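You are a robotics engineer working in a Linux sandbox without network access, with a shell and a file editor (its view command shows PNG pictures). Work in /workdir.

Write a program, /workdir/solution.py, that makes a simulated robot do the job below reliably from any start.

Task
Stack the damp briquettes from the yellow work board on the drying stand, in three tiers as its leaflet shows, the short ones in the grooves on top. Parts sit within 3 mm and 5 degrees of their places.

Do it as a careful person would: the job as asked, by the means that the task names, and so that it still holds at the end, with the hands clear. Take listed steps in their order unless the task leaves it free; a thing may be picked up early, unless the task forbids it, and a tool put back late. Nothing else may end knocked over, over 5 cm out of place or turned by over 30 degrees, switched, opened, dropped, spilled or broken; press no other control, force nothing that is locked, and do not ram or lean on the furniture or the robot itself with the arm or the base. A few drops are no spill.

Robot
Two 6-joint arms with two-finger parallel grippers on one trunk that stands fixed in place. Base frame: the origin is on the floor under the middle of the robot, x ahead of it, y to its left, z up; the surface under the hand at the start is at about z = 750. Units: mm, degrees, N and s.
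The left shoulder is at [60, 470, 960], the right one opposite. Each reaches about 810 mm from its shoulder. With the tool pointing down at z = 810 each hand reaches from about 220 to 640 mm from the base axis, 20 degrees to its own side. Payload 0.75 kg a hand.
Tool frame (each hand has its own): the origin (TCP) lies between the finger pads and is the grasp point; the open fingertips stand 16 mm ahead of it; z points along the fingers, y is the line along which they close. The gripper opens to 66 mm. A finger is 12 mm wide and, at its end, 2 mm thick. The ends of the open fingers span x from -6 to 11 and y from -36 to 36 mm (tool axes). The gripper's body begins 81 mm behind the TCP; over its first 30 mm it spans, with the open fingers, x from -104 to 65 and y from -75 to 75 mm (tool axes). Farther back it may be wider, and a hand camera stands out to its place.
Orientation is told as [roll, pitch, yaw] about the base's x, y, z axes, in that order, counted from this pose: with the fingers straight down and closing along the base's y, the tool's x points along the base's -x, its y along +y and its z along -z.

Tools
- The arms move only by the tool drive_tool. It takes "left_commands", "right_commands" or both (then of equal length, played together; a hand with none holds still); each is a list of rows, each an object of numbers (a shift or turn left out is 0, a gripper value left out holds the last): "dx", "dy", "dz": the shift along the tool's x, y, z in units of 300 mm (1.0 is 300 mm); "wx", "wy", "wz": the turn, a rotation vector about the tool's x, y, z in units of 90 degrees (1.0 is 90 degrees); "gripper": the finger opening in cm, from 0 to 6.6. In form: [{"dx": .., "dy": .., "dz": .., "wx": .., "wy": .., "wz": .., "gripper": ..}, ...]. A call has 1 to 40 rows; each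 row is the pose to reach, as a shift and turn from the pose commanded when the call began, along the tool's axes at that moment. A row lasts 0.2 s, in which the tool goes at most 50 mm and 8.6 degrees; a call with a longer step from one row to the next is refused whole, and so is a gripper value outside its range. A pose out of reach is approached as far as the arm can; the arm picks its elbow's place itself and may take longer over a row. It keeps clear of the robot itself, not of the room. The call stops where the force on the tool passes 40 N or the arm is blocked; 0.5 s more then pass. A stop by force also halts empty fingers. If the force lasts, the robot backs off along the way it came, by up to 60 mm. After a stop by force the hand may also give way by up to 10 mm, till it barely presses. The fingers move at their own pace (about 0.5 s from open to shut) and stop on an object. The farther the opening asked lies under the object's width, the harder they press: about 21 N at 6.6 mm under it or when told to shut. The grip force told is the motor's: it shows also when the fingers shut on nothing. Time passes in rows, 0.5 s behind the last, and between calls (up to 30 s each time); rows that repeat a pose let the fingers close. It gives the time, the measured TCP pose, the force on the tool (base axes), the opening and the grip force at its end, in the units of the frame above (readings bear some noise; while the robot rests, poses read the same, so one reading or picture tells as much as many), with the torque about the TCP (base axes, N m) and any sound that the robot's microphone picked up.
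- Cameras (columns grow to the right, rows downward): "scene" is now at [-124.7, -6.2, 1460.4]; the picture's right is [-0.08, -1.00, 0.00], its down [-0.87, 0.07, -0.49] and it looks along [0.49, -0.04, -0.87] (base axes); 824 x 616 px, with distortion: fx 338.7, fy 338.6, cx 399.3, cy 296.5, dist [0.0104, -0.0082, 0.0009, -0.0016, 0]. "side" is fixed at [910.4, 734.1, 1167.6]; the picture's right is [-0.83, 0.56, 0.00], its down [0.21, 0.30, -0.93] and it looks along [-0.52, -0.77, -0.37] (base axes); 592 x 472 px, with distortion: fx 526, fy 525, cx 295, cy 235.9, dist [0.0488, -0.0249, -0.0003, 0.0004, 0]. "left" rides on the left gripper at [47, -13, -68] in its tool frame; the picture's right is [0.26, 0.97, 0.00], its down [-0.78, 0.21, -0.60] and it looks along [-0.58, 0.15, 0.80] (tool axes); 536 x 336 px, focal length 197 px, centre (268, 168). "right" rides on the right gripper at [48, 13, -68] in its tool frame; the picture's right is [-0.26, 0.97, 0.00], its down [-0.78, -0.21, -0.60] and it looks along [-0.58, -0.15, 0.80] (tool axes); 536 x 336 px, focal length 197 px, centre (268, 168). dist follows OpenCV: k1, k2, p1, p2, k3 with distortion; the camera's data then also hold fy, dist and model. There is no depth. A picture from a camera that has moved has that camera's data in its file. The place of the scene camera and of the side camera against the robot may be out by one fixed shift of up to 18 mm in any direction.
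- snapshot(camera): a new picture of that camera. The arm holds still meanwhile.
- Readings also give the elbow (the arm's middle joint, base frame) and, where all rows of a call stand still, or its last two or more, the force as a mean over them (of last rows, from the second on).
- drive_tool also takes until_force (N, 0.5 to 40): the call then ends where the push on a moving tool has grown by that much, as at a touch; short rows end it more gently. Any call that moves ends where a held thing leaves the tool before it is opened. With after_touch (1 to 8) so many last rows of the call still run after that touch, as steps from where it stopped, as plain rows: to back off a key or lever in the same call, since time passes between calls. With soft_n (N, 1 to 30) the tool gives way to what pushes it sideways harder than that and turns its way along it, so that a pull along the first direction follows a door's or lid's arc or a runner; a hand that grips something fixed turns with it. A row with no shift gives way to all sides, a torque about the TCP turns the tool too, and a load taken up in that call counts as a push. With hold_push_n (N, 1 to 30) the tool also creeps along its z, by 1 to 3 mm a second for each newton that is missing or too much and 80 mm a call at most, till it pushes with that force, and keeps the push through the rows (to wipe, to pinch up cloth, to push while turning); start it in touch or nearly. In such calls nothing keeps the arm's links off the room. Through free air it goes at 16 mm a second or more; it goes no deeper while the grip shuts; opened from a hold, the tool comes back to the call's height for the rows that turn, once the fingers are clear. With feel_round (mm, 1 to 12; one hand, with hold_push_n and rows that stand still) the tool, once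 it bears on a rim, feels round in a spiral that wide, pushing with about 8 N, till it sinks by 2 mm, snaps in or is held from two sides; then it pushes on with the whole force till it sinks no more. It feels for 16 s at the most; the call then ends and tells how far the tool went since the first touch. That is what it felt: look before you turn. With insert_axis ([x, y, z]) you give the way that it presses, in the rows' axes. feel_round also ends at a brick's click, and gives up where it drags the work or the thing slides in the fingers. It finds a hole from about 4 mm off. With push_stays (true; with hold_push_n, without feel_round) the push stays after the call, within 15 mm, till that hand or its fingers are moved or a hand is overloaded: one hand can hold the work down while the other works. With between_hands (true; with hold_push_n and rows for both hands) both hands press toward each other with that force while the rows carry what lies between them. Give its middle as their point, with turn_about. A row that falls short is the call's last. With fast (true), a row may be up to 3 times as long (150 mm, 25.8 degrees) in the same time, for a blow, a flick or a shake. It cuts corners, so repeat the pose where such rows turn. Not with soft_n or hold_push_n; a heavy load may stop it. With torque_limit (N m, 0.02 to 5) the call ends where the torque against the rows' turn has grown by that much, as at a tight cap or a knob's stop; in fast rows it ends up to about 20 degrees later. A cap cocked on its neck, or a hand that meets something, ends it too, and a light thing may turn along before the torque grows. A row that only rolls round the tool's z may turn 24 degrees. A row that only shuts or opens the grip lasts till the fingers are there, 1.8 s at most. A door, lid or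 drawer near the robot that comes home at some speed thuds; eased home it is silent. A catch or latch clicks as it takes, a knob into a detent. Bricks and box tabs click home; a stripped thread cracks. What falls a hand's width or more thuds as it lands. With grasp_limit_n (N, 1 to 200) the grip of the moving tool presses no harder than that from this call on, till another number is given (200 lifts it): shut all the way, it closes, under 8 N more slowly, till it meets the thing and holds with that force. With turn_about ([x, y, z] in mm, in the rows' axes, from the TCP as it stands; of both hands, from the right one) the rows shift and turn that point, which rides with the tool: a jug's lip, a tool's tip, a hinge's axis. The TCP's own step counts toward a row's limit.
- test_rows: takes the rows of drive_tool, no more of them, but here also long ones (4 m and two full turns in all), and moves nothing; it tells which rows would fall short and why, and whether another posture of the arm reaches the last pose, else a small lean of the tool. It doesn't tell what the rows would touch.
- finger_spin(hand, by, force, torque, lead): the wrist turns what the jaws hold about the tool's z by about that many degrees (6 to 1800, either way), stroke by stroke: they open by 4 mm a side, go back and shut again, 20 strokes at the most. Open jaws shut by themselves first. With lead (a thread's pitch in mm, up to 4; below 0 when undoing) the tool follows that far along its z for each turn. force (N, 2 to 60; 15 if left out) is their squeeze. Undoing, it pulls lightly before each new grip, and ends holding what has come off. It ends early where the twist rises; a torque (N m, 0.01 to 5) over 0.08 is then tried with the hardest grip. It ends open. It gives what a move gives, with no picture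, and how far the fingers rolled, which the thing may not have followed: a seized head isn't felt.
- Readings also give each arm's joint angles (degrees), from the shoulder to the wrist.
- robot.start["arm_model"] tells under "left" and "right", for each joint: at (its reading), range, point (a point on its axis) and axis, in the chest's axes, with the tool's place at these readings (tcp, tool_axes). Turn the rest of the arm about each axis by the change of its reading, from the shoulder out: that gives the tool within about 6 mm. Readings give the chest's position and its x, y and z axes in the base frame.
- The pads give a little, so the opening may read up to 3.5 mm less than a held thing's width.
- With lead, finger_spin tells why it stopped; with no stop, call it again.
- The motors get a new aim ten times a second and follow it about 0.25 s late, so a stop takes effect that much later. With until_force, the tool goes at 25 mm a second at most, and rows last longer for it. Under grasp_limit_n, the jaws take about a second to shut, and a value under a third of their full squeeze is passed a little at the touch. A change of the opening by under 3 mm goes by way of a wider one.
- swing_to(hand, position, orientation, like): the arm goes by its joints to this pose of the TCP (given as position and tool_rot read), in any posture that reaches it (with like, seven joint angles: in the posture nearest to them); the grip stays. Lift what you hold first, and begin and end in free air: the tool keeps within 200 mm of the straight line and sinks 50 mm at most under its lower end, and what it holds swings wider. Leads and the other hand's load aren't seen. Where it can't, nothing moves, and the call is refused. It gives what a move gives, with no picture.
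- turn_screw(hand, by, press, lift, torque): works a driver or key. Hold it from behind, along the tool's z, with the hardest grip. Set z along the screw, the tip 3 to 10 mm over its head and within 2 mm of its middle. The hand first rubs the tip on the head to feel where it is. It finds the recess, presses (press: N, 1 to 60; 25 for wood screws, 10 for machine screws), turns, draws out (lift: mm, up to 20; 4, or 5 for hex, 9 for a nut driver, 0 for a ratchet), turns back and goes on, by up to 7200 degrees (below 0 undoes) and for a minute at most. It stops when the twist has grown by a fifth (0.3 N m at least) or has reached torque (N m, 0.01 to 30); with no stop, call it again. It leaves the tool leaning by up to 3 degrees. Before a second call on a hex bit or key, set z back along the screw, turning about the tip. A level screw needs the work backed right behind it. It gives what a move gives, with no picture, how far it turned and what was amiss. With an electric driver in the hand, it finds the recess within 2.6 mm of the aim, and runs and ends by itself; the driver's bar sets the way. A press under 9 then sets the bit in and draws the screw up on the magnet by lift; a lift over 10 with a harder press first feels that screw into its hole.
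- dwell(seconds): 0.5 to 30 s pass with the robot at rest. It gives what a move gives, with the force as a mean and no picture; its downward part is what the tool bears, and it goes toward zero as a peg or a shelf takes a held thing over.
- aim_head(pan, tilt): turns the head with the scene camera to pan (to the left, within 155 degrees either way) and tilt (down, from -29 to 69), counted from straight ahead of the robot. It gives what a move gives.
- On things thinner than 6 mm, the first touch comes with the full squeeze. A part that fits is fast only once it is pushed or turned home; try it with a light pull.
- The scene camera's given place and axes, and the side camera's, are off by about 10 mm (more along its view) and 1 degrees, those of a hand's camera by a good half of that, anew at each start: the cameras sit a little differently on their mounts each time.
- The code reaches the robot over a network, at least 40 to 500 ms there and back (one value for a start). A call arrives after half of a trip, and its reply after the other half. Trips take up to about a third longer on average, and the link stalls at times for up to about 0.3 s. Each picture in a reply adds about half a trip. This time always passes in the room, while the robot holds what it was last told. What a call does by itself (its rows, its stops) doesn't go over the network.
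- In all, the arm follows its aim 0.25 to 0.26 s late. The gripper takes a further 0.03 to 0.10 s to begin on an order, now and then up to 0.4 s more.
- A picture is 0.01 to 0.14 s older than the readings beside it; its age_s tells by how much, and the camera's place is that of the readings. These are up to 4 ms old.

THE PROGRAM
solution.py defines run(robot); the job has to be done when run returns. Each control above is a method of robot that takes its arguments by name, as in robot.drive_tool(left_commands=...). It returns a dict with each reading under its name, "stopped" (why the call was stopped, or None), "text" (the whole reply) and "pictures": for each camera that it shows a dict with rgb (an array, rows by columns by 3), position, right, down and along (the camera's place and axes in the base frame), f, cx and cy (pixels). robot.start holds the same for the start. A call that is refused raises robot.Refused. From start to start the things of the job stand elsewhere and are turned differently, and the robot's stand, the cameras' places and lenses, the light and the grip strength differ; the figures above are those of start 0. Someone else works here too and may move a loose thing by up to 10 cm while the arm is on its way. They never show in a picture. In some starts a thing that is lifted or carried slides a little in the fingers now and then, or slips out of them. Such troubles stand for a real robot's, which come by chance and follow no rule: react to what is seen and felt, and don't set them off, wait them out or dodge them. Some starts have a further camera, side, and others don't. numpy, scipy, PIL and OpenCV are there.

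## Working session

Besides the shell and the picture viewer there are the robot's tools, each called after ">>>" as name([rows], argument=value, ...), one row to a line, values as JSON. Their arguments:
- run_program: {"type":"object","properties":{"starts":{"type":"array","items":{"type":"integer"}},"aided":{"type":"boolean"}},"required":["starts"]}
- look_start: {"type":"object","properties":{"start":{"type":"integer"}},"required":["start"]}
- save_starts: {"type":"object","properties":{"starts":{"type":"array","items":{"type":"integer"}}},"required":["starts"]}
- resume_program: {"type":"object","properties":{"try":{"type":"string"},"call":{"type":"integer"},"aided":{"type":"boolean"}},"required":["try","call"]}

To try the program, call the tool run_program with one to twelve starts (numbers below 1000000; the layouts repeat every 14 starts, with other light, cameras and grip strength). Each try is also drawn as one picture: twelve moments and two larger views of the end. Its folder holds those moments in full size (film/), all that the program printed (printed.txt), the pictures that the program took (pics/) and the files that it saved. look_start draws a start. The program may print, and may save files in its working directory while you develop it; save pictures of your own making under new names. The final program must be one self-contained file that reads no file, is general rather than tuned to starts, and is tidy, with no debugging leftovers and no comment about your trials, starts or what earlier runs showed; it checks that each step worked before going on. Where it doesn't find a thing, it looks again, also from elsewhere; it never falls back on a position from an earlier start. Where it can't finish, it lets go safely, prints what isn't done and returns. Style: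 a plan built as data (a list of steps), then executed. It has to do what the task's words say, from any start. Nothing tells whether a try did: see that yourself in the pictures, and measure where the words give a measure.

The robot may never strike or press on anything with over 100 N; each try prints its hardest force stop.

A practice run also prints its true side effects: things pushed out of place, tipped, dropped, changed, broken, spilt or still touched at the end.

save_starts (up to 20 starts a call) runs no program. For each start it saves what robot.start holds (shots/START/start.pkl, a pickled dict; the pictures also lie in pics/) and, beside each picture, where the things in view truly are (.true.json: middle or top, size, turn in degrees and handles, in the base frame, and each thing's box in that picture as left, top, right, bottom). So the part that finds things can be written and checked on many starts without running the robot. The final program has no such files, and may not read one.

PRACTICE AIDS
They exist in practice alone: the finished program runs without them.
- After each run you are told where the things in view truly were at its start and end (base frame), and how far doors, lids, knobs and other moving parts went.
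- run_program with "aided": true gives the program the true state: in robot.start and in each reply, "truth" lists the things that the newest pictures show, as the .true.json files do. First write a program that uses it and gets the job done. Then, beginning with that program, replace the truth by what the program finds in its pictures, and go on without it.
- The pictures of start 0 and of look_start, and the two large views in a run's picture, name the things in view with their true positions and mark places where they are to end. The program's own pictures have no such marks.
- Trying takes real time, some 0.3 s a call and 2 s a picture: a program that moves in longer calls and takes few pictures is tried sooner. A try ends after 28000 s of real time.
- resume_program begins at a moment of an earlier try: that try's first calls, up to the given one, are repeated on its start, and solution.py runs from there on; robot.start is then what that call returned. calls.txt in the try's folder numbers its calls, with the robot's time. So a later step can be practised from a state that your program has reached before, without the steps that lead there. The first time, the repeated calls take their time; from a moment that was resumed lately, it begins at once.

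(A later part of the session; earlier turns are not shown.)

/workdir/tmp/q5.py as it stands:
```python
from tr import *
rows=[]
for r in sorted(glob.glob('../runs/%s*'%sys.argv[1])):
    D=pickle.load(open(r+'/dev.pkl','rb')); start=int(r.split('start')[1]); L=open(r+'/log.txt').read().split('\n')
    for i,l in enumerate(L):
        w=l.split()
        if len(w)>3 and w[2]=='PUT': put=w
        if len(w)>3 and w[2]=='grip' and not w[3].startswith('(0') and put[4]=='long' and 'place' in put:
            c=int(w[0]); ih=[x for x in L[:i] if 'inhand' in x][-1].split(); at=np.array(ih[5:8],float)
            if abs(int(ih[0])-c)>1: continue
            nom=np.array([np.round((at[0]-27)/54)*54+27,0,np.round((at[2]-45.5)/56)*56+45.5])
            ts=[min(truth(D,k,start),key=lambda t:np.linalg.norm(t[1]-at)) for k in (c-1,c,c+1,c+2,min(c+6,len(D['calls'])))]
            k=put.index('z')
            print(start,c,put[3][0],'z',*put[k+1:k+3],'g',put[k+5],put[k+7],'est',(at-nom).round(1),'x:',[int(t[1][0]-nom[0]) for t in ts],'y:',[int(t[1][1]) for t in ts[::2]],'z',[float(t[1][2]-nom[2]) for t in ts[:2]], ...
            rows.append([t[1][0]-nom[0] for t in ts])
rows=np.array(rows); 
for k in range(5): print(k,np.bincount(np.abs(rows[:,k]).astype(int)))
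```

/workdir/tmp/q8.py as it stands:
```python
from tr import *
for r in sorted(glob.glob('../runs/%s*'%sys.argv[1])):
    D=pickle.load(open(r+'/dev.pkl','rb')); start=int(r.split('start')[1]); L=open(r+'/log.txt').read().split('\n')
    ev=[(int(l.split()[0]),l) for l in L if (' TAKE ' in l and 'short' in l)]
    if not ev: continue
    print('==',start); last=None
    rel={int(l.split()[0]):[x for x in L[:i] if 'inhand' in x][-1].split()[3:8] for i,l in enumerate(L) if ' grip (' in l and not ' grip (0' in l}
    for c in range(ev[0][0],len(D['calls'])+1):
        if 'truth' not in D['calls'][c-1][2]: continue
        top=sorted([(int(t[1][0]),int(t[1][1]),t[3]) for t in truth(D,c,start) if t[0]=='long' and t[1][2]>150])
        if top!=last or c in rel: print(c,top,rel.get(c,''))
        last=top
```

>>> run_program(starts=[42,43,45,46,47,49,50,51,52,53,54,55], aided=true)

```text
start 42: the program ran to its end; ended at 1042 s after 606 calls; force stops 0; side effects: none; picture: runs/014_start42/film.png
truly, at the start (base frame, mm): long damp briquette middle [274.0, 329.0, 776.0], turned -92.0 degrees; long damp briquette middle [330.0, 329.0, 776.0], turned 90.0 degrees; long damp briquette middle [386.0, 329.0, 776.0], turned -88.0 degrees; long damp briquette middle [442.0, 329.0, 776.0], turned -91.0 degrees; notched rail middle [423.0, 109.0, 794.0], turned -90.0 degrees; notched rail middle [470.0, 109.0, 794.0], turned -90.0 degrees; long damp briquette middle [498.0, 329.0, 776.0], turned 91.0 degrees; long damp briquette middle [554.0, 329.0, 776.0], turned -92.0 degrees; long damp briquette middle [274.0, -111.0, 776.0], turned -90.0 degrees; long damp briquette middle [330.0, -111.0, 776.0], turned 92.0 degrees; notched rail middle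 [557.0, 113.0, 794.0], turned -88.0 degrees; notched rail middle [641.0, -24.0, 785.0], turned -90.0 degrees; long damp briquette middle [386.0, -111.0, 776.0], turned -91.0 degrees; long damp briquette middle [306.0, -321.0, 767.0], turned -68.0 degrees; long damp briquette middle [498.0, -111.0, 776.0], turned 88.0 degrees; long damp briquette middle [554.0, -111.0, 776.0], turned -90.0 degrees
truly, at the end (base frame, mm): long damp briquette middle [318.0, 191.0, 804.0], turned 0.0 degrees; long damp briquette middle [319.0, 83.0, 804.0], turned -180.0 degrees; long damp briquette middle [318.0, 136.0, 804.0], turned 1.0 degrees; long damp briquette middle [321.0, 190.0, 860.0], turned 1.0 degrees; notched rail middle [291.0, 110.0, 822.0], turned -90.0 degrees; notched rail middle [346.0, 110.0, 822.0], turned -90.0 degrees; long damp briquette middle [319.0, 27.0, 804.0], turned -180.0 degrees; long damp briquette middle [318.0, 137.0, 860.0], turned 1.0 degrees; long damp briquette middle [318.0, 82.0, 916.0], turned -179.0 degrees; long damp briquette middle [320.0, 138.0, 916.0], turned 0.0 degrees; notched rail middle [291.0, 110.0, 878.0], turned 90.0 degrees; notched rail middle [347.0, 109.0, 878.0], turned -90.0 degrees; long damp briquette middle [319.0, 84.0, 860.0], turned -180.0 degrees; long damp briquette middle [320.0, 29.0, 860.0], turned 0.0 degrees; long damp briquette middle [318.0, 27.0, 916.0], turned 0.0 degrees; long damp briquette middle [320.0, 191.0, 916.0], turned -180.0 degrees
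506 middle groove: it is not clear how the short briquette sits in the hand
606 All briquettes are stacked.

start 43: the program ran to its end; ended at 1066 s after 594 calls; force stops 0; side effects: none; picture: runs/014_start43/film.png
truly, at the start (base frame, mm): long damp briquette middle [324.0, 329.0, 776.0], turned -92.0 degrees; long damp briquette middle [380.0, 329.0, 776.0], turned 90.0 degrees; long damp briquette middle [436.0, 329.0, 776.0], turned -88.0 degrees; long damp briquette middle [492.0, 329.0, 776.0], turned -91.0 degrees; notched rail middle [473.0, 109.0, 794.0], turned -90.0 degrees; notched rail middle [520.0, 109.0, 794.0], turned -90.0 degrees; long damp briquette middle [548.0, 329.0, 776.0], turned 91.0 degrees; long damp briquette middle [604.0, 329.0, 776.0], turned -92.0 degrees; long damp briquette middle [324.0, -111.0, 776.0], turned -90.0 degrees; long damp briquette middle [380.0, -111.0, 776.0], turned 92.0 degrees; notched rail middle [567.0, 109.0, 794.0], turned -90.0 degrees; notched rail middle [614.0, 109.0, 794.0], turned -90.0 degrees; long damp briquette middle [436.0, -111.0, 776.0], turned -91.0 degrees; long damp briquette middle [492.0, -111.0, 776.0], turned -89.0 degrees; long damp briquette middle [712.0, -149.0, 767.0], turned 172.0 degrees; long damp briquette middle [604.0, -111.0, 776.0], turned -90.0 degrees
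truly, at the end (base frame, mm): long damp briquette middle [370.0, 189.0, 804.0], turned 1.0 degrees; long damp briquette middle [369.0, 135.0, 804.0], turned -179.0 degrees; long damp briquette middle [368.0, 82.0, 804.0], turned 1.0 degrees; long damp briquette middle [368.0, 29.0, 804.0], turned 1.0 degrees; notched rail middle [340.0, 109.0, 822.0], turned -90.0 degrees; notched rail middle [398.0, 109.0, 822.0], turned 90.0 degrees; long damp briquette middle [368.0, 189.0, 860.0], turned -180.0 degrees; long damp briquette middle [369.0, 136.0, 860.0], turned 1.0 degrees; long damp briquette middle [369.0, 136.0, 916.0], turned 180.0 degrees; long damp briquette middle [370.0, 26.0, 917.0], turned 0.0 degrees; notched rail middle [340.0, 109.0, 878.0], turned 90.0 degrees; notched rail middle [398.0, 108.0, 878.0], turned -90.0 degrees; long damp briquette middle [370.0, 82.0, 860.0], turned -180.0 degrees; long damp briquette middle [369.0, 28.0, 860.0], turned -179.0 degrees; long damp briquette middle [368.0, 80.0, 916.0], turned -1.0 degrees; long damp briquette middle [370.0, 190.0, 916.0], turned -179.0 degrees
401 third tier: the right arm has no free way
594 All briquettes are stacked.

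start 45: the program ran to its end; ended at 872 s after 521 calls; force stops 0; side effects: none; picture: runs/014_start45/film.png
truly, at the start (base frame, mm): long damp briquette middle [252.0, 430.0, 776.0], turned -81.0 degrees; long damp briquette middle [330.0, 379.0, 776.0], turned 90.0 degrees; long damp briquette middle [386.0, 379.0, 776.0], turned -88.0 degrees; long damp briquette middle [424.0, 438.0, 776.0], turned -89.0 degrees; notched rail middle [423.0, 159.0, 794.0], turned -90.0 degrees; notched rail middle [470.0, 159.0, 794.0], turned -90.0 degrees; long damp briquette middle [498.0, 379.0, 776.0], turned 91.0 degrees; long damp briquette middle [554.0, 379.0, 776.0], turned -92.0 degrees; long damp briquette middle [274.0, -61.0, 776.0], turned -90.0 degrees; long damp briquette middle [330.0, -61.0, 776.0], turned 92.0 degrees; notched rail middle [517.0, 159.0, 794.0], turned -90.0 degrees; notched rail middle [580.0, 175.0, 794.0], turned 93.0 degrees; long damp briquette middle [386.0, -61.0, 776.0], turned -91.0 degrees; long damp briquette middle [442.0, -61.0, 776.0], turned -89.0 degrees; long damp briquette middle [498.0, -61.0, 776.0], turned 88.0 degrees; long damp briquette middle [665.0, -75.0, 767.0], turned -31.0 degrees
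truly, at the end (base frame, mm): long damp briquette middle [319.0, 132.0, 860.0], turned -179.0 degrees; long damp briquette middle [318.0, 240.0, 804.0], turned -179.0 degrees; long damp briquette middle [319.0, 186.0, 804.0], turned 1.0 degrees; long damp briquette middle [318.0, 240.0, 860.0], turned 1.0 degrees; notched rail middle [291.0, 159.0, 822.0], turned -90.0 degrees; notched rail middle [347.0, 159.0, 822.0], turned -90.0 degrees; long damp briquette middle [320.0, 133.0, 804.0], turned -179.0 degrees; long damp briquette middle [318.0, 78.0, 804.0], turned 1.0 degrees; long damp briquette middle [318.0, 187.0, 860.0], turned 1.0 degrees; long damp briquette middle [319.0, 240.0, 916.0], turned -180.0 degrees; notched rail middle [290.0, 160.0, 878.0], turned -90.0 degrees; notched rail middle [346.0, 159.0, 878.0], turned -90.0 degrees; long damp briquette middle [319.0, 77.0, 916.0], turned 0.0 degrees; long damp briquette middle [319.0, 78.0, 860.0], turned -180.0 degrees; long damp briquette middle [319.0, 187.0, 916.0], turned 0.0 degrees; long damp briquette middle [319.0, 131.0, 916.0], turned 1.0 degrees
521 All briquettes are stacked.

start 46: the program ran to its end; ended at 804 s after 447 calls; force stops 0; side effects: none; picture: runs/014_start46/film.png
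truly, at the start (base frame, mm): long damp briquette middle [346.0, 293.0, 776.0], turned 79.0 degrees; long damp briquette middle [430.0, 279.0, 776.0], turned 90.0 degrees; long damp briquette middle [486.0, 279.0, 776.0], turned -88.0 degrees; long damp briquette middle [542.0, 279.0, 776.0], turned -91.0 degrees; notched rail middle [523.0, 59.0, 794.0], turned -90.0 degrees; notched rail middle [570.0, 59.0, 794.0], turned -90.0 degrees; long damp briquette middle [598.0, 279.0, 776.0], turned 91.0 degrees; long damp briquette middle [654.0, 279.0, 776.0], turned -92.0 degrees; long damp briquette middle [374.0, -161.0, 776.0], turned -90.0 degrees; long damp briquette middle [430.0, -161.0, 776.0], turned 92.0 degrees; notched rail middle [617.0, 59.0, 794.0], turned -90.0 degrees; notched rail middle [664.0, 59.0, 794.0], turned -90.0 degrees; long damp briquette middle [486.0, -161.0, 776.0], turned -91.0 degrees; long damp briquette middle [558.0, -148.0, 776.0], turned -152.0 degrees; long damp briquette middle [739.0, -181.0, 767.0], turned -60.0 degrees; long damp briquette middle [654.0, -161.0, 776.0], turned -90.0 degrees
truly, at the end (base frame, mm): long damp briquette middle [418.0, 141.0, 860.0], turned -180.0 degrees; long damp briquette middle [419.0, 140.0, 804.0], turned -179.0 degrees; long damp briquette middle [419.0, 86.0, 804.0], turned 1.0 degrees; long damp briquette middle [419.0, 33.0, 804.0], turned 1.0 degrees; notched rail middle [447.0, 59.0, 822.0], turned -90.0 degrees; notched rail middle [391.0, 58.0, 822.0], turned -90.0 degrees; long damp briquette middle [419.0, 86.0, 860.0], turned -180.0 degrees; long damp briquette middle [419.0, 32.0, 860.0], turned 1.0 degrees; long damp briquette middle [419.0, -22.0, 804.0], turned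 0.0 degrees; long damp briquette middle [419.0, 86.0, 916.0], turned 0.0 degrees; notched rail middle [392.0, 58.0, 878.0], turned 90.0 degrees; notched rail middle [447.0, 58.0, 878.0], turned 90.0 degrees; long damp briquette middle [420.0, -23.0, 916.0], turned 180.0 degrees; long damp briquette middle [420.0, -22.0, 860.0], turned -179.0 degrees; long damp briquette middle [739.0, -181.0, 767.0], turned -60.0 degrees; long damp briquette middle [419.0, 32.0, 916.0], turned -180.0 degrees
436 third tier: no hand reaches a long briquette
437 third tier: no hand reaches a long briquette
438 third tier: no hand reaches a long briquette
439 third tier: no hand reaches a long briquette
440 third tier: no hand reaches a long briquette
441 third tier: no hand reaches a long briquette
442 third tier: no hand reaches a long briquette
443 third tier: no hand reaches a long briquette
444 third tier: no hand reaches a long briquette
445 third tier: no hand reaches a long briquette
446 third tier: no hand reaches a long briquette
447 third tier: no hand reaches a long briquette
447 Stopped: the third tier makes no headway.
447 Not done: third tier, middle groove, outer grooves.

start 47: the program ran to its end; ended at 937 s after 555 calls; force stops 0; side effects: none; picture: runs/014_start47/film.png
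truly, at the start (base frame, mm): long damp briquette middle [274.0, 279.0, 776.0], turned -92.0 degrees; long damp briquette middle [330.0, 279.0, 776.0], turned 90.0 degrees; long damp briquette middle [386.0, 279.0, 776.0], turned -88.0 degrees; long damp briquette middle [442.0, 279.0, 776.0], turned -91.0 degrees; notched rail middle [423.0, 59.0, 794.0], turned -90.0 degrees; notched rail middle [470.0, 59.0, 794.0], turned -90.0 degrees; long damp briquette middle [498.0, 279.0, 776.0], turned 91.0 degrees; long damp briquette middle [554.0, 279.0, 776.0], turned -92.0 degrees; long damp briquette middle [279.0, -236.0, 776.0], turned 3.0 degrees; long damp briquette middle [264.0, -147.0, 776.0], turned -20.0 degrees; notched rail middle [517.0, 59.0, 794.0], turned -90.0 degrees; notched rail middle [564.0, 59.0, 794.0], turned -90.0 degrees; long damp briquette middle [386.0, -161.0, 776.0], turned -91.0 degrees; long damp briquette middle [442.0, -161.0, 776.0], turned -89.0 degrees; long damp briquette middle [521.0, -158.0, 776.0], turned 148.0 degrees; long damp briquette middle [680.0, -165.0, 767.0], turned -127.0 degrees
truly, at the end (base frame, mm): long damp briquette middle [320.0, 31.0, 860.0], turned -180.0 degrees; long damp briquette middle [319.0, 140.0, 804.0], turned -180.0 degrees; long damp briquette middle [318.0, 86.0, 804.0], turned 1.0 degrees; long damp briquette middle [317.0, 140.0, 860.0], turned 1.0 degrees; notched rail middle [291.0, 59.0, 822.0], turned -90.0 degrees; notched rail middle [347.0, 59.0, 822.0], turned 90.0 degrees; long damp briquette middle [320.0, 32.0, 804.0], turned -179.0 degrees; long damp briquette middle [319.0, 86.0, 860.0], turned 0.0 degrees; long damp briquette middle [320.0, -22.0, 804.0], turned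 0.0 degrees; long damp briquette middle [318.0, 141.0, 917.0], turned -180.0 degrees; notched rail middle [290.0, 59.0, 878.0], turned 90.0 degrees; notched rail middle [348.0, 58.0, 878.0], turned -90.0 degrees; long damp briquette middle [319.0, 32.0, 916.0], turned -180.0 degrees; long damp briquette middle [319.0, -22.0, 860.0], turned -180.0 degrees; long damp briquette middle [318.0, -23.0, 916.0], turned -179.0 degrees; long damp briquette middle [318.0, 87.0, 917.0], turned 180.0 degrees
555 All briquettes are stacked.

start 49: the program ran to its end; ended at 1029 s after 611 calls; force stops 0; side effects: none; picture: runs/014_start49/film.png
truly, at the start (base frame, mm): long damp briquette middle [274.0, 329.0, 776.0], turned -92.0 degrees; long damp briquette middle [330.0, 329.0, 776.0], turned 90.0 degrees; long damp briquette middle [386.0, 329.0, 776.0], turned -88.0 degrees; long damp briquette middle [442.0, 329.0, 776.0], turned -91.0 degrees; notched rail middle [423.0, 109.0, 794.0], turned -90.0 degrees; notched rail middle [470.0, 109.0, 794.0], turned -90.0 degrees; long damp briquette middle [610.0, 213.0, 767.0], turned 92.0 degrees; long damp briquette middle [513.0, 341.0, 776.0], turned 103.0 degrees; long damp briquette middle [274.0, -111.0, 776.0], turned -90.0 degrees; long damp briquette middle [330.0, -111.0, 776.0], turned 92.0 degrees; notched rail middle [517.0, 109.0, 794.0], turned -90.0 degrees; notched rail middle [564.0, 109.0, 794.0], turned -90.0 degrees; long damp briquette middle [386.0, -111.0, 776.0], turned -91.0 degrees; long damp briquette middle [442.0, -111.0, 776.0], turned -89.0 degrees; long damp briquette middle [629.0, -64.0, 767.0], turned -79.0 degrees; long damp briquette middle [622.0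, -166.0, 772.0], turned 6.0 degrees
truly, at the end (base frame, mm): long damp briquette middle [319.0, 136.0, 804.0], turned 1.0 degrees; long damp briquette middle [319.0, 189.0, 860.0], turned 1.0 degrees; long damp briquette middle [319.0, 82.0, 804.0], turned 1.0 degrees; long damp briquette middle [318.0, 29.0, 804.0], turned 1.0 degrees; notched rail middle [291.0, 109.0, 822.0], turned -90.0 degrees; notched rail middle [347.0, 109.0, 822.0], turned -90.0 degrees; long damp briquette middle [319.0, 190.0, 916.0], turned -179.0 degrees; long damp briquette middle [319.0, 189.0, 804.0], turned -180.0 degrees; long damp briquette middle [319.0, 25.0, 917.0], turned 179.0 degrees; long damp briquette middle [318.0, 135.0, 860.0], turned -1.0 degrees; notched rail middle [292.0, 109.0, 878.0], turned 90.0 degrees; notched rail middle [347.0, 108.0, 878.0], turned 90.0 degrees; long damp briquette middle [320.0, 29.0, 860.0], turned -179.0 degrees; long damp briquette middle [319.0, 80.0, 861.0], turned 0.0 degrees; long damp briquette middle [318.0, 78.0, 918.0], turned 179.0 degrees; long damp briquette middle [319.0, 137.0, 917.0], turned -180.0 degrees
611 All briquettes are stacked.

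start 50: the program ran to its end; ended at 864 s after 528 calls; force stops 0; side effects: none; picture: runs/014_start50/film.png
truly, at the start (base frame, mm): long damp briquette middle [274.0, 279.0, 776.0], turned -92.0 degrees; long damp briquette middle [330.0, 279.0, 776.0], turned 90.0 degrees; long damp briquette middle [386.0, 279.0, 776.0], turned -88.0 degrees; long damp briquette middle [428.0, 335.0, 776.0], turned -100.0 degrees; notched rail middle [423.0, 59.0, 794.0], turned -90.0 degrees; notched rail middle [470.0, 59.0, 794.0], turned -90.0 degrees; long damp briquette middle [579.0, 191.0, 776.0], turned 165.0 degrees; long damp briquette middle [511.0, 276.0, 776.0], turned 136.0 degrees; long damp briquette middle [274.0, -161.0, 776.0], turned -90.0 degrees; long damp briquette middle [265.0, -358.0, 767.0], turned 75.0 degrees; notched rail middle [517.0, 59.0, 794.0], turned -90.0 degrees; notched rail middle [611.0, 0.0, 785.0], turned -88.0 degrees; long damp briquette middle [310.0, -126.0, 776.0], turned -92.0 degrees; long damp briquette middle [407.0, -147.0, 776.0], turned 59.0 degrees; long damp briquette middle [498.0, -161.0, 776.0], turned 88.0 degrees; long damp briquette middle [554.0, -161.0, 776.0], turned -90.0 degrees
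truly, at the end (base frame, mm): long damp briquette middle [319.0, 87.0, 860.0], turned -179.0 degrees; long damp briquette middle [319.0, 85.0, 804.0], turned -179.0 degrees; long damp briquette middle [318.0, 32.0, 804.0], turned 1.0 degrees; long damp briquette middle [319.0, 140.0, 860.0], turned 1.0 degrees; notched rail middle [291.0, 59.0, 822.0], turned -90.0 degrees; notched rail middle [347.0, 59.0, 822.0], turned 90.0 degrees; long damp briquette middle [319.0, 140.0, 916.0], turned 180.0 degrees; long damp briquette middle [318.0, 140.0, 804.0], turned -180.0 degrees; long damp briquette middle [319.0, 31.0, 916.0], turned -179.0 degrees; long damp briquette middle [319.0, 31.0, 860.0], turned -179.0 degrees; notched rail middle [291.0, 58.0, 878.0], turned 90.0 degrees; notched rail middle [347.0, 58.0, 878.0], turned 90.0 degrees; long damp briquette middle [318.0, 87.0, 917.0], turned -180.0 degrees; long damp briquette middle [319.0, -22.0, 804.0], turned 1.0 degrees; long damp briquette middle [318.0, -22.0, 860.0], turned 0.0 degrees; long damp briquette middle [318.0, -23.0, 916.0], turned -180.0 degrees
528 All briquettes are stacked.

start 51: the program ran to its end; ended at 770 s after 483 calls; force stops 0; side effects: none; picture: runs/014_start51/film.png
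truly, at the start (base frame, mm): long damp briquette middle [245.0, 261.0, 776.0], turned 86.0 degrees; long damp briquette middle [330.0, 229.0, 776.0], turned 90.0 degrees; long damp briquette middle [386.0, 229.0, 776.0], turned -88.0 degrees; long damp briquette middle [442.0, 229.0, 776.0], turned -91.0 degrees; notched rail middle [423.0, 9.0, 794.0], turned -90.0 degrees; notched rail middle [470.0, 9.0, 794.0], turned -90.0 degrees; long damp briquette middle [498.0, 229.0, 776.0], turned 91.0 degrees; long damp briquette middle [561.0, 238.0, 776.0], turned 76.0 degrees; long damp briquette middle [274.0, -211.0, 776.0], turned -90.0 degrees; long damp briquette middle [330.0, -211.0, 776.0], turned 92.0 degrees; notched rail middle [517.0, 9.0, 794.0], turned -90.0 degrees; notched rail middle [564.0, 9.0, 794.0], turned -90.0 degrees; long damp briquette middle [386.0, -211.0, 776.0], turned -91.0 degrees; long damp briquette middle [442.0, -211.0, 776.0], turned -89.0 degrees; long damp briquette middle [658.0, -224.0, 767.0], turned -2.0 degrees; long damp briquette middle [615.0, -14.0, 767.0], turned -80.0 degrees
truly, at the end (base frame, mm): long damp briquette middle [319.0, 36.0, 916.0], turned 1.0 degrees; long damp briquette middle [319.0, 89.0, 804.0], turned -180.0 degrees; long damp briquette middle [319.0, 36.0, 804.0], turned 0.0 degrees; long damp briquette middle [319.0, 36.0, 860.0], turned 1.0 degrees; notched rail middle [291.0, 8.0, 822.0], turned -90.0 degrees; notched rail middle [347.0, 8.0, 822.0], turned -90.0 degrees; long damp briquette middle [317.0, 90.0, 860.0], turned -179.0 degrees; long damp briquette middle [318.0, 90.0, 917.0], turned -179.0 degrees; long damp briquette middle [318.0, -73.0, 804.0], turned -179.0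 degrees; long damp briquette middle [319.0, -18.0, 804.0], turned 0.0 degrees; notched rail middle [347.0, 8.0, 878.0], turned -90.0 degrees; notched rail middle [291.0, 8.0, 878.0], turned -90.0 degrees; long damp briquette middle [320.0, -18.0, 860.0], turned 1.0 degrees; long damp briquette middle [318.0, -73.0, 860.0], turned -179.0 degrees; long damp briquette middle [318.0, -73.0, 916.0], turned 0.0 degrees; long damp briquette middle [318.0, -18.0, 916.0], turned 1.0 degrees
483 All briquettes are stacked.

start 52: the program ran to its end; ended at 985 s after 557 calls; force stops 0; side effects: none; picture: runs/014_start52/film.png
truly, at the start (base frame, mm): long damp briquette middle [274.0, 329.0, 776.0], turned -92.0 degrees; long damp briquette middle [330.0, 329.0, 776.0], turned 90.0 degrees; long damp briquette middle [386.0, 329.0, 776.0], turned -88.0 degrees; long damp briquette middle [442.0, 329.0, 776.0], turned -91.0 degrees; notched rail middle [423.0, 109.0, 794.0], turned -90.0 degrees; notched rail middle [470.0, 109.0, 794.0], turned -90.0 degrees; long damp briquette middle [485.0, 329.0, 776.0], turned -87.0 degrees; long damp briquette middle [552.0, 349.0, 776.0], turned 62.0 degrees; long damp briquette middle [292.0, -112.0, 776.0], turned -162.0 degrees; long damp briquette middle [280.0, -314.0, 767.0], turned -40.0 degrees; notched rail middle [517.0, 109.0, 794.0], turned -90.0 degrees; notched rail middle [564.0, 109.0, 794.0], turned -90.0 degrees; long damp briquette middle [386.0, -111.0, 776.0], turned -91.0 degrees; long damp briquette middle [442.0, -111.0, 776.0], turned -89.0 degrees; long damp briquette middle [498.0, -111.0, 776.0], turned 88.0 degrees; long damp briquette middle [670.0, -163.0, 767.0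], turned 65.0 degrees
truly, at the end (base frame, mm): long damp briquette middle [320.0, 28.0, 804.0], turned 1.0 degrees; long damp briquette middle [319.0, 190.0, 804.0], turned -179.0 degrees; long damp briquette middle [319.0, 137.0, 804.0], turned 1.0 degrees; long damp briquette middle [320.0, 136.0, 860.0], turned 1.0 degrees; notched rail middle [291.0, 108.0, 822.0], turned -90.0 degrees; notched rail middle [347.0, 108.0, 822.0], turned -90.0 degrees; long damp briquette middle [320.0, 189.0, 860.0], turned 1.0 degrees; long damp briquette middle [319.0, 82.0, 804.0], turned -179.0 degrees; long damp briquette middle [318.0, 136.0, 916.0], turned -180.0 degrees; long damp briquette middle [317.0, 27.0, 860.0], turned -179.0 degrees; notched rail middle [291.0, 108.0, 878.0], turned 90.0 degrees; notched rail middle [347.0, 108.0, 878.0], turned 90.0 degrees; long damp briquette middle [319.0, 190.0, 916.0], turned -179.0 degrees; long damp briquette middle [320.0, 82.0, 860.0], turned 0.0 degrees; long damp briquette middle [319.0, 27.0, 916.0], turned 0.0 degrees; long damp briquette middle [318.0, 82.0, 916.0], turned 0.0 degrees
557 All briquettes are stacked.

start 53: the program ran to its end; ended at 946 s after 564 calls; force stops 0; side effects: none; picture: runs/014_start53/film.png
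truly, at the start (base frame, mm): long damp briquette middle [262.0, 420.0, 776.0], turned -94.0 degrees; long damp briquette middle [330.0, 379.0, 776.0], turned 90.0 degrees; long damp briquette middle [386.0, 379.0, 776.0], turned -88.0 degrees; long damp briquette middle [442.0, 379.0, 776.0], turned -91.0 degrees; notched rail middle [423.0, 159.0, 794.0], turned -90.0 degrees; notched rail middle [470.0, 159.0, 794.0], turned -90.0 degrees; long damp briquette middle [498.0, 379.0, 776.0], turned 91.0 degrees; long damp briquette middle [556.0, 424.0, 776.0], turned -114.0 degrees; long damp briquette middle [274.0, -61.0, 776.0], turned -90.0 degrees; long damp briquette middle [330.0, -61.0, 776.0], turned 92.0 degrees; notched rail middle [517.0, 159.0, 794.0], turned -90.0 degrees; notched rail middle [564.0, 159.0, 794.0], turned -90.0 degrees; long damp briquette middle [386.0, -61.0, 776.0], turned -91.0 degrees; long damp briquette middle [442.0, -61.0, 776.0], turned -89.0 degrees; long damp briquette middle [498.0, -61.0, 776.0], turned 88.0 degrees; long damp briquette middle [679.0, -72.0, 767.0], turned 166.0 degrees
truly, at the end (base frame, mm): long damp briquette middle [319.0, 187.0, 860.0], turned -179.0 degrees; long damp briquette middle [320.0, 186.0, 804.0], turned -180.0 degrees; long damp briquette middle [320.0, 240.0, 804.0], turned 0.0 degrees; long damp briquette middle [319.0, 133.0, 804.0], turned 0.0 degrees; notched rail middle [291.0, 159.0, 822.0], turned -90.0 degrees; notched rail middle [348.0, 159.0, 822.0], turned -90.0 degrees; long damp briquette middle [317.0, 240.0, 860.0], turned -179.0 degrees; long damp briquette middle [320.0, 79.0, 804.0], turned -179.0 degrees; long damp briquette middle [320.0, 132.0, 860.0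], turned 1.0 degrees; long damp briquette middle [320.0, 131.0, 916.0], turned 0.0 degrees; notched rail middle [291.0, 158.0, 878.0], turned 90.0 degrees; notched rail middle [347.0, 159.0, 878.0], turned 90.0 degrees; long damp briquette middle [319.0, 240.0, 916.0], turned 0.0 degrees; long damp briquette middle [319.0, 77.0, 860.0], turned -179.0 degrees; long damp briquette middle [317.0, 78.0, 916.0], turned 0.0 degrees; long damp briquette middle [317.0, 187.0, 917.0], turned 0.0 degrees
324 third tier: the long briquette does not sit in its place
564 All briquettes are stacked.

start 54: the program ran to its end; ended at 485 s after 283 calls; force stops 0; side effects: none; picture: runs/014_start54/film.png
truly, at the start (base frame, mm): long damp briquette middle [324.0, 279.0, 776.0], turned -92.0 degrees; long damp briquette middle [380.0, 279.0, 776.0], turned 90.0 degrees; long damp briquette middle [436.0, 279.0, 776.0], turned -88.0 degrees; long damp briquette middle [492.0, 279.0, 776.0], turned -91.0 degrees; notched rail middle [473.0, 59.0, 794.0], turned -90.0 degrees; notched rail middle [520.0, 59.0, 794.0], turned -90.0 degrees; long damp briquette middle [548.0, 279.0, 776.0], turned 91.0 degrees; long damp briquette middle [604.0, 279.0, 776.0], turned -92.0 degrees; long damp briquette middle [324.0, -161.0, 776.0], turned -90.0 degrees; long damp briquette middle [380.0, -161.0, 776.0], turned 92.0 degrees; notched rail middle [567.0, 59.0, 794.0], turned -90.0 degrees; notched rail middle [599.0, 19.0, 794.0], turned -89.0 degrees; long damp briquette middle [436.0, -161.0, 776.0], turned -91.0 degrees; long damp briquette middle [492.0, -161.0, 776.0], turned -89.0 degrees; long damp briquette middle [548.0, -161.0, 776.0],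 turned 88.0 degrees; long damp briquette middle [692.0, -159.0, 767.0], turned -117.0 degrees
truly, at the end (base frame, mm): long damp briquette middle [368.0, 141.0, 804.0], turned 1.0 degrees; long damp briquette middle [368.0, 86.0, 804.0], turned -179.0 degrees; long damp briquette middle [369.0, 33.0, 804.0], turned 1.0 degrees; long damp briquette middle [369.0, 140.0, 860.0], turned 0.0 degrees; notched rail middle [341.0, 58.0, 822.0], turned -90.0 degrees; notched rail middle [397.0, 58.0, 822.0], turned -90.0 degrees; long damp briquette middle [369.0, 86.0, 860.0], turned -179.0 degrees; long damp briquette middle [369.0, 32.0, 860.0], turned -179.0 degrees; long damp briquette middle [370.0, -22.0, 804.0], turned -179.0 degrees; long damp briquette middle [380.0, -161.0, 776.0], turned 92.0 degrees; notched rail middle [567.0, 59.0, 794.0], turned -90.0 degrees; notched rail middle [599.0, 19.0, 794.0], turned -89.0 degrees; long damp briquette middle [436.0, -161.0, 776.0], turned -91.0 degrees; long damp briquette middle [370.0, -22.0, 860.0], turned -179.0 degrees; long damp briquette middle [548.0, -161.0, 776.0], turned 88.0 degrees; long damp briquette middle [692.0, -159.0, 767.0], turned -117.0 degrees
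272 second pair of rails: no hand can bring the rail there
273 second pair of rails: no hand can bring the rail there
274 second pair of rails: no hand can bring the rail there
275 second pair of rails: no hand can bring the rail there
276 second pair of rails: no hand can bring the rail there
277 second pair of rails: no hand can bring the rail there
278 second pair of rails: no hand can bring the rail there
279 second pair of rails: no hand can bring the rail there
280 second pair of rails: no hand can bring the rail there
281 second pair of rails: no hand can bring the rail there
282 second pair of rails: no hand can bring the rail there
283 second pair of rails: no hand can bring the rail there
283 Stopped: the second pair of rails makes no headway.
283 Not done: second pair of rails, third tier, middle groove, outer grooves.

start 55: the program ran to its end; ended at 1088 s after 590 calls; force stops 0; side effects: none; picture: runs/014_start55/film.png
truly, at the start (base frame, mm): long damp briquette middle [274.0, 279.0, 776.0], turned -92.0 degrees; long damp briquette middle [330.0, 279.0, 776.0], turned 90.0 degrees; long damp briquette middle [386.0, 279.0, 776.0], turned -88.0 degrees; long damp briquette middle [442.0, 279.0, 776.0], turned -91.0 degrees; notched rail middle [423.0, 59.0, 794.0], turned -90.0 degrees; notched rail middle [470.0, 59.0, 794.0], turned -90.0 degrees; long damp briquette middle [498.0, 279.0, 776.0], turned 91.0 degrees; long damp briquette middle [554.0, 279.0, 776.0], turned -92.0 degrees; long damp briquette middle [274.0, -161.0, 776.0], turned -90.0 degrees; long damp briquette middle [330.0, -161.0, 776.0], turned 92.0 degrees; notched rail middle [517.0, 59.0, 794.0], turned -90.0 degrees; notched rail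 middle [637.0, 77.0, 763.0], turned -95.0 degrees; long damp briquette middle [386.0, -161.0, 776.0], turned -91.0 degrees; long damp briquette middle [442.0, -161.0, 776.0], turned -89.0 degrees; long damp briquette middle [498.0, -161.0, 776.0], turned 88.0 degrees; long damp briquette middle [621.0, -174.0, 772.0], turned -151.0 degrees
truly, at the end (base frame, mm): long damp briquette middle [318.0, 31.0, 860.0], turned -180.0 degrees; long damp briquette middle [320.0, 139.0, 804.0], turned -180.0 degrees; long damp briquette middle [318.0, 85.0, 804.0], turned 1.0 degrees; long damp briquette middle [319.0, 139.0, 860.0], turned 1.0 degrees; notched rail middle [291.0, 59.0, 822.0], turned -90.0 degrees; notched rail middle [347.0, 59.0, 822.0], turned 90.0 degrees; long damp briquette middle [321.0, 32.0, 804.0], turned -179.0 degrees; long damp briquette middle [318.0, 86.0, 860.0], turned 1.0 degrees; long damp briquette middle [318.0, -22.0, 804.0], turned -179.0 degrees; long damp briquette middle [319.0, 32.0, 916.0], turned 0.0 degrees; notched rail middle [290.0, 59.0, 878.0], turned 90.0 degrees; notched rail middle [347.0, 58.0, 878.0], turned 90.0 degrees; long damp briquette middle [318.0, 86.0, 917.0], turned 0.0 degrees; long damp briquette middle [318.0, -23.0, 860.0], turned -180.0 degrees; long damp briquette middle [318.0, -23.0, 916.0], turned 1.0 degrees; long damp briquette middle [320.0, 140.0, 916.0], turned -179.0 degrees
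590 All briquettes are stacked.
```

```bash
cd /workdir/tmp; export OMP_NUM_THREADS=1; python3 q5.py 014 | tail -5; python3 q8.py 014 | sed 's/np.float64//g' | cut -c1-150
```

```text
0 [90 50]
1 [85 50  5]
2 [85 51  4]
3 [85 51  4]
4 [85 51  4]
== 42
494 [(-82, 1, 0), (-29, 1, 30), (27, -1, 0), (81, -1, 30)] 
514 [(-82, 1, 0), (-29, 1, 30), (27, -1, 0), (81, -1, 30)] ['92/60', 'at', '83.1', '132.1', '20.4']
536 [(-82, 1, 0), (-29, 1, 29), (27, -1, 1), (81, -1, 30)] ['84/55', 'at', '0.1', '-0.3', '183.6']
561 [(-82, 1, 0), (-29, 1, 29), (27, -1, 0), (82, -1, 32)] ['83/54', 'at', '54.4', '0.3', '183.1']
582 [(-82, 1, 0), (-29, 1, 29), (27, -1, 0), (82, -1, 32)] ['89/57', 'at', '122.4', '131.1', '20.9']
603 [(-82, 1, 0), (-29, 1, 29), (27, -1, 0), (82, -1, 32)] ['87/54', 'at', '-53.9', '-0.4', '184.6']
== 43
497 [(-81, 1, 0), (-26, 0, 30), (27, 0, 30), (81, 1, 0)] 
512 [(-81, 1, 0), (-27, 0, 27), (27, 0, 30), (81, 1, 0)] 
513 [(-81, 1, 0), (-27, 0, 30), (29, -1, 30), (81, 1, 0)] 
520 [(-81, 1, 0), (-27, 0, 29), (29, -1, 30), (81, 1, 0)] ['89/56', 'at', '-0.2', '0.7', '182.6']
542 [(-81, 1, 0), (-27, 0, 29), (29, -1, 30), (83, 1, 4)] ['65/55', 'at', '54.3', '-0.0', '184.4']
566 [(-81, 1, 0), (-27, 0, 29), (29, -1, 30), (83, 1, 4)] ['89/55', 'at', '122.9', '133.3', '20.4']
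579 [(-81, 1, 0), (-27, 0, 30), (29, -1, 30), (83, 1, 4)] 
590 [(-81, 1, 1), (-27, 0, 30), (29, -1, 30), (83, 1, 4)] ['80/55', 'at', '-54.6', '0.3', '183.9']
== 45
412 [(-81, 0, 30), (-27, 0, 30), (27, 0, 30), (81, 0, 30)] 
427 [(-81, 0, 30), (-27, 0, 30), (27, 0, 30), (81, 0, 30)] ['75/55', 'at', '243.8', '-15.5', '21.1']
448 [(-81, 0, 30), (-28, 0, 29), (27, 0, 30), (81, 0, 30)] ['79/56', 'at', '0.1', '-0.3', '184.8']
469 [(-81, 0, 30), (-28, 0, 29), (28, 0, 30), (81, 0, 30)] 
472 [(-81, 0, 30), (-28, 0, 29), (27, 0, 30), (82, 0, 31)] ['82/55', 'at', '54.6', '-0.8', '183.1']
493 [(-81, 0, 30), (-28, 0, 29), (27, 0, 30), (82, 0, 31)] ['89/56', 'at', '246.2', '-17.0', '20.9']
509 [(-81, 0, 30), (-28, 0, 30), (27, 0, 30), (82, 0, 31)] 
518 [(-81, 0, 31), (-28, 0, 30), (28, 0, 30), (82, 0, 31)] ['87/55', 'at', '-54.3', '0.1', '184.0']
== 47
451 [(-81, -1, 0), (-27, -1, 30), (27, 0, 0), (82, -1, 0)] 
473 [(-81, -1, 0), (-28, -1, 28), (27, 0, 1), (82, -1, 0)] ['84/51', 'at', '0.1', '0.0', '185.3']
500 [(-81, -1, 0), (-28, -1, 27), (27, 0, 1), (82, -1, 1)] ['89/55', 'at', '54.1', '0.5', '184.3']
524 [(-81, -1, 0), (-28, -1, 27), (27, 0, 1), (82, -1, 1)] ['75/55', 'at', '1.0', '171.5', '20.5']
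537 [(-81, -1, 0), (-28, -1, 27), (27, 0, 0), (82, -1, 1)] 
551 [(-82, -1, 4), (-28, -1, 28), (27, 0, 1), (82, -1, 1)] ['77/53', 'at', '-53.2', '0.1', '185.3']
== 49
499 [(-81, 0, 0), (-27, 0, 0), (27, -1, 30), (80, 0, 0)] 
514 [(-81, 0, 0), (-27, 0, 0), (26, -1, 28), (80, 0, 0)] 
515 [(-81, 0, 0), (-27, 0, 0), (27, -1, 29), (80, 0, 0)] 
516 [(-81, 0, 0), (-27, 0, 0), (27, -1, 30), (80, 0, 0)] 
520 [(-81, 0, 0), (-27, 0, 0), (27, -1, 31), (80, 0, 0)] ['81/53', 'at', '0.2', '0.3', '183.5']
543 [(-81, 0, 0), (-27, 0, 1), (27, -1, 30), (80, 0, 0)] ['89/53', 'at', '54.0', '-0.8', '183.8']
567 [(-81, 0, 0), (-27, 0, 1), (27, -1, 30), (80, 0, 0)] ['57/47', 'at', '123.4', '132.7', '21.2']
568 [(-81, 0, 0), (-27, 0, 0), (27, -1, 30), (80, 0, 0)] 
578 [(-81, 0, 0), (-27, 0, 0), (34, -1, 50), (85, 0, 15)] 
579 [(-81, 0, 0), (-27, 0, 0), (34, -1, 51), (85, 0, 15)] 
580 [(-81, 0, 0), (-29, 0, 7), (32, -1, 44), (84, 0, 11)] 
608 [(-81, 0, 0), (-28, 0, 4), (31, -1, 43), (84, 0, 11)] ['87/54', 'at', '-54.2', '-0.3', '183.7']
== 50
459 [(-81, 0, 0), (-27, 0, 0), (28, 0, 0), (82, -1, 0)] 
476 [(-81, 0, 0), (-28, -1, 4), (28, 0, 1), (82, -1, 0)] ['96/53', 'at', '-0.1', '-0.4', '184.6']
500 [(-81, 0, 0), (-28, -1, 4), (28, 0, 0), (82, -1, 1)] ['86/56', 'at', '53.4', '0.2', '183.8']
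524 [(-81, 0, 0), (-28, -1, 4), (28, 0, 1), (82, -1, 1)] ['96/55', 'at', '-53.7', '-0.1', '184.4']
== 51
408 [(-80, -1, 0), (-27, 0, 0), (27, -1, 30), (82, -1, 0)] 
427 [(-80, -1, 0), (-27, 0, 0), (28, -1, 29), (82, -1, 0)] ['75/52', 'at', '0.9', '0.8', '184.3']
446 [(-80, -1, 0), (-27, 0, 0), (28, -1, 29), (82, -1, 1)] 
447 [(-80, -1, 0), (-27, 0, 0), (28, -1, 29), (82, -1, 0)] 
449 [(-80, -1, 0), (-27, 0, 1), (27, -1, 29), (82, -1, 1)] ['93/54', 'at', '54.8', '-0.3', '182.4']
464 [(-80, -1, 0), (-27, 0, 1), (27, -1, 30), (82, -1, 1)] 
471 [(-80, -1, 0), (-27, 0, 0), (28, -1, 29), (82, -1, 2)] 
472 [(-80, -1, 0), (-27, 0, 1), (27, -1, 29), (82, -1, 1)] 
473 [(-80, -1, 0), (-28, 0, 1), (27, -1, 30), (82, -1, 0)] 
476 [(-80, -1, 0), (-27, 0, 1), (27, -1, 30), (82, -1, 1)] 
477 [(-80, -1, 0), (-28, 0, 1), (27, -1, 30), (82, -1, 0)] 
479 [(-81, -1, 3), (-27, 0, 1), (27, -1, 30), (82, -1, 1)] ['96/56', 'at', '-54.0', '0.1', '183.7']
== 52
469 [(-81, 0, 0), (-27, -1, 30), (27, -1, 61), (82, 0, 30)] 
487 [(-81, 0, 0), (-27, -1, 30), (27, -1, 62), (82, 0, 30)] ['93/55', 'at', '-0.1', '0.1', '185.0']
508 [(-81, 0, 0), (-27, -1, 29), (27, -1, 61), (82, 0, 30)] ['89/54', 'at', '54.3', '-0.3', '184.7']
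530 [(-81, 0, 0), (-27, -1, 29), (27, -1, 60), (82, 0, 30)] ['82/56', 'at', '122.8', '170.9', '21.9']
554 [(-81, 0, 0), (-27, -1, 30), (27, -1, 61), (82, 0, 31)] ['79/52', 'at', '-54.4', '0.4', '185.1']
== 53
400 [(-81, 0, 30), (27, 1, 30), (80, -2, 30)] 
418 [(-81, 0, 30), (27, 1, 30), (80, -2, 30)] ['92/53', 'at', '284.3', '94.9', '21.2']
443 [(-81, 0, 30), (27, 1, 30), (80, -2, 30)] ['100/31', 'at', '83.3', '133.7', '18.6']
461 [(-81, 0, 30), (27, 1, 30), (36, 71, 29), (80, -2, 30)] 
462 [(-81, 0, 30), (-25, 2, 28), (27, 1, 30), (80, -2, 30)] 
464 [(-81, 0, 30), (-26, -2, 29), (27, 1, 30), (80, -2, 30)] 
465 [(-81, 0, 30), (-27, -2, 29), (27, 1, 30), (80, -2, 30)] 
467 [(-81, 0, 30), (-26, -2, 30), (27, 1, 30), (80, -2, 30)] ['88/63', 'at', '-26.9', '0.7', '160.0']
487 [(-81, 0, 30), (-28, -2, 25), (27, 1, 30), (80, -2, 30)] ['65/43', 'at', '0.1', '-0.1', '184.7']
503 [(-81, 0, 30), (-28, -2, 25), (28, 1, 30), (80, -2, 30)] 
513 [(-81, 0, 30), (-28, -2, 25), (28, 1, 30), (81, -2, 31)] 
514 [(-81, 0, 30), (-28, -2, 25), (28, 1, 30), (81, -2, 30)] 
517 [(-81, 0, 30), (-28, -2, 25), (28, 1, 30), (81, -2, 31)] ['92/53', 'at', '54.8', '-0.6', '183.6']
538 [(-81, 0, 30), (-28, -2, 25), (28, 1, 30), (81, -2, 31)] ['93/54', 'at', '243.6', '-53.7', '20.2']
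561 [(-81, 0, 30), (-28, -2, 25), (28, 1, 30), (81, -2, 31)] ['75/51', 'at', '-53.6', '-0.6', '184.4']
== 55
512 [(-81, 1, 90), (-26, -1, 30), (27, 0, 0), (82, -1, 0)] 
527 [(-81, 1, 90), (-26, -1, 30), (28, 0, 3), (82, -1, 0)] 
528 [(-81, 1, 90), (-26, -1, 30), (28, 0, 2), (82, -1, 0)] 
529 [(-81, 1, 90), (-26, -1, 30), (27, 0, 2), (82, -1, 0)] 
530 [(-81, 1, 90), (-27, -1, 27), (27, 0, 1), (82, -1, 0)] ['86/56', 'at', '0.1', '-0.5', '182.9']
551 [(-81, 1, 90), (-27, -1, 27), (27, 0, 0), (82, -1, 0)] 
553 [(-81, 1, 90), (-27, -1, 27), (27, 0, 0), (82, -1, 1)] 
554 [(-81, 1, 90), (-27, -1, 27), (27, 0, 0), (82, -1, 2)] 
555 [(-81, 1, 90), (-27, -1, 27), (27, 0, 0), (82, -1, 0)] 
557 [(-81, 1, 90), (-27, -1, 27), (27, 0, 0), (82, -1, 1)] 
559 [(-81, 1, 90), (-27, -1, 27), (27, 0, 0), (82, -1, 0)] 
562 [(-81, 1, 90), (-27, -1, 25), (27, 0, 0), (82, -1, 0)] ['92/51', 'at', '53.8', '-0.2', '183.7']
583 [(-80, 1, 90), (-27, -1, 25), (27, 0, 0), (82, -1, 0)] 
586 [(-81, 1, 90), (-27, -1, 25), (27, 0, 0), (82, -1, 0)] ['82/56', 'at', '-53.8', '-0.3', '183.8']
```

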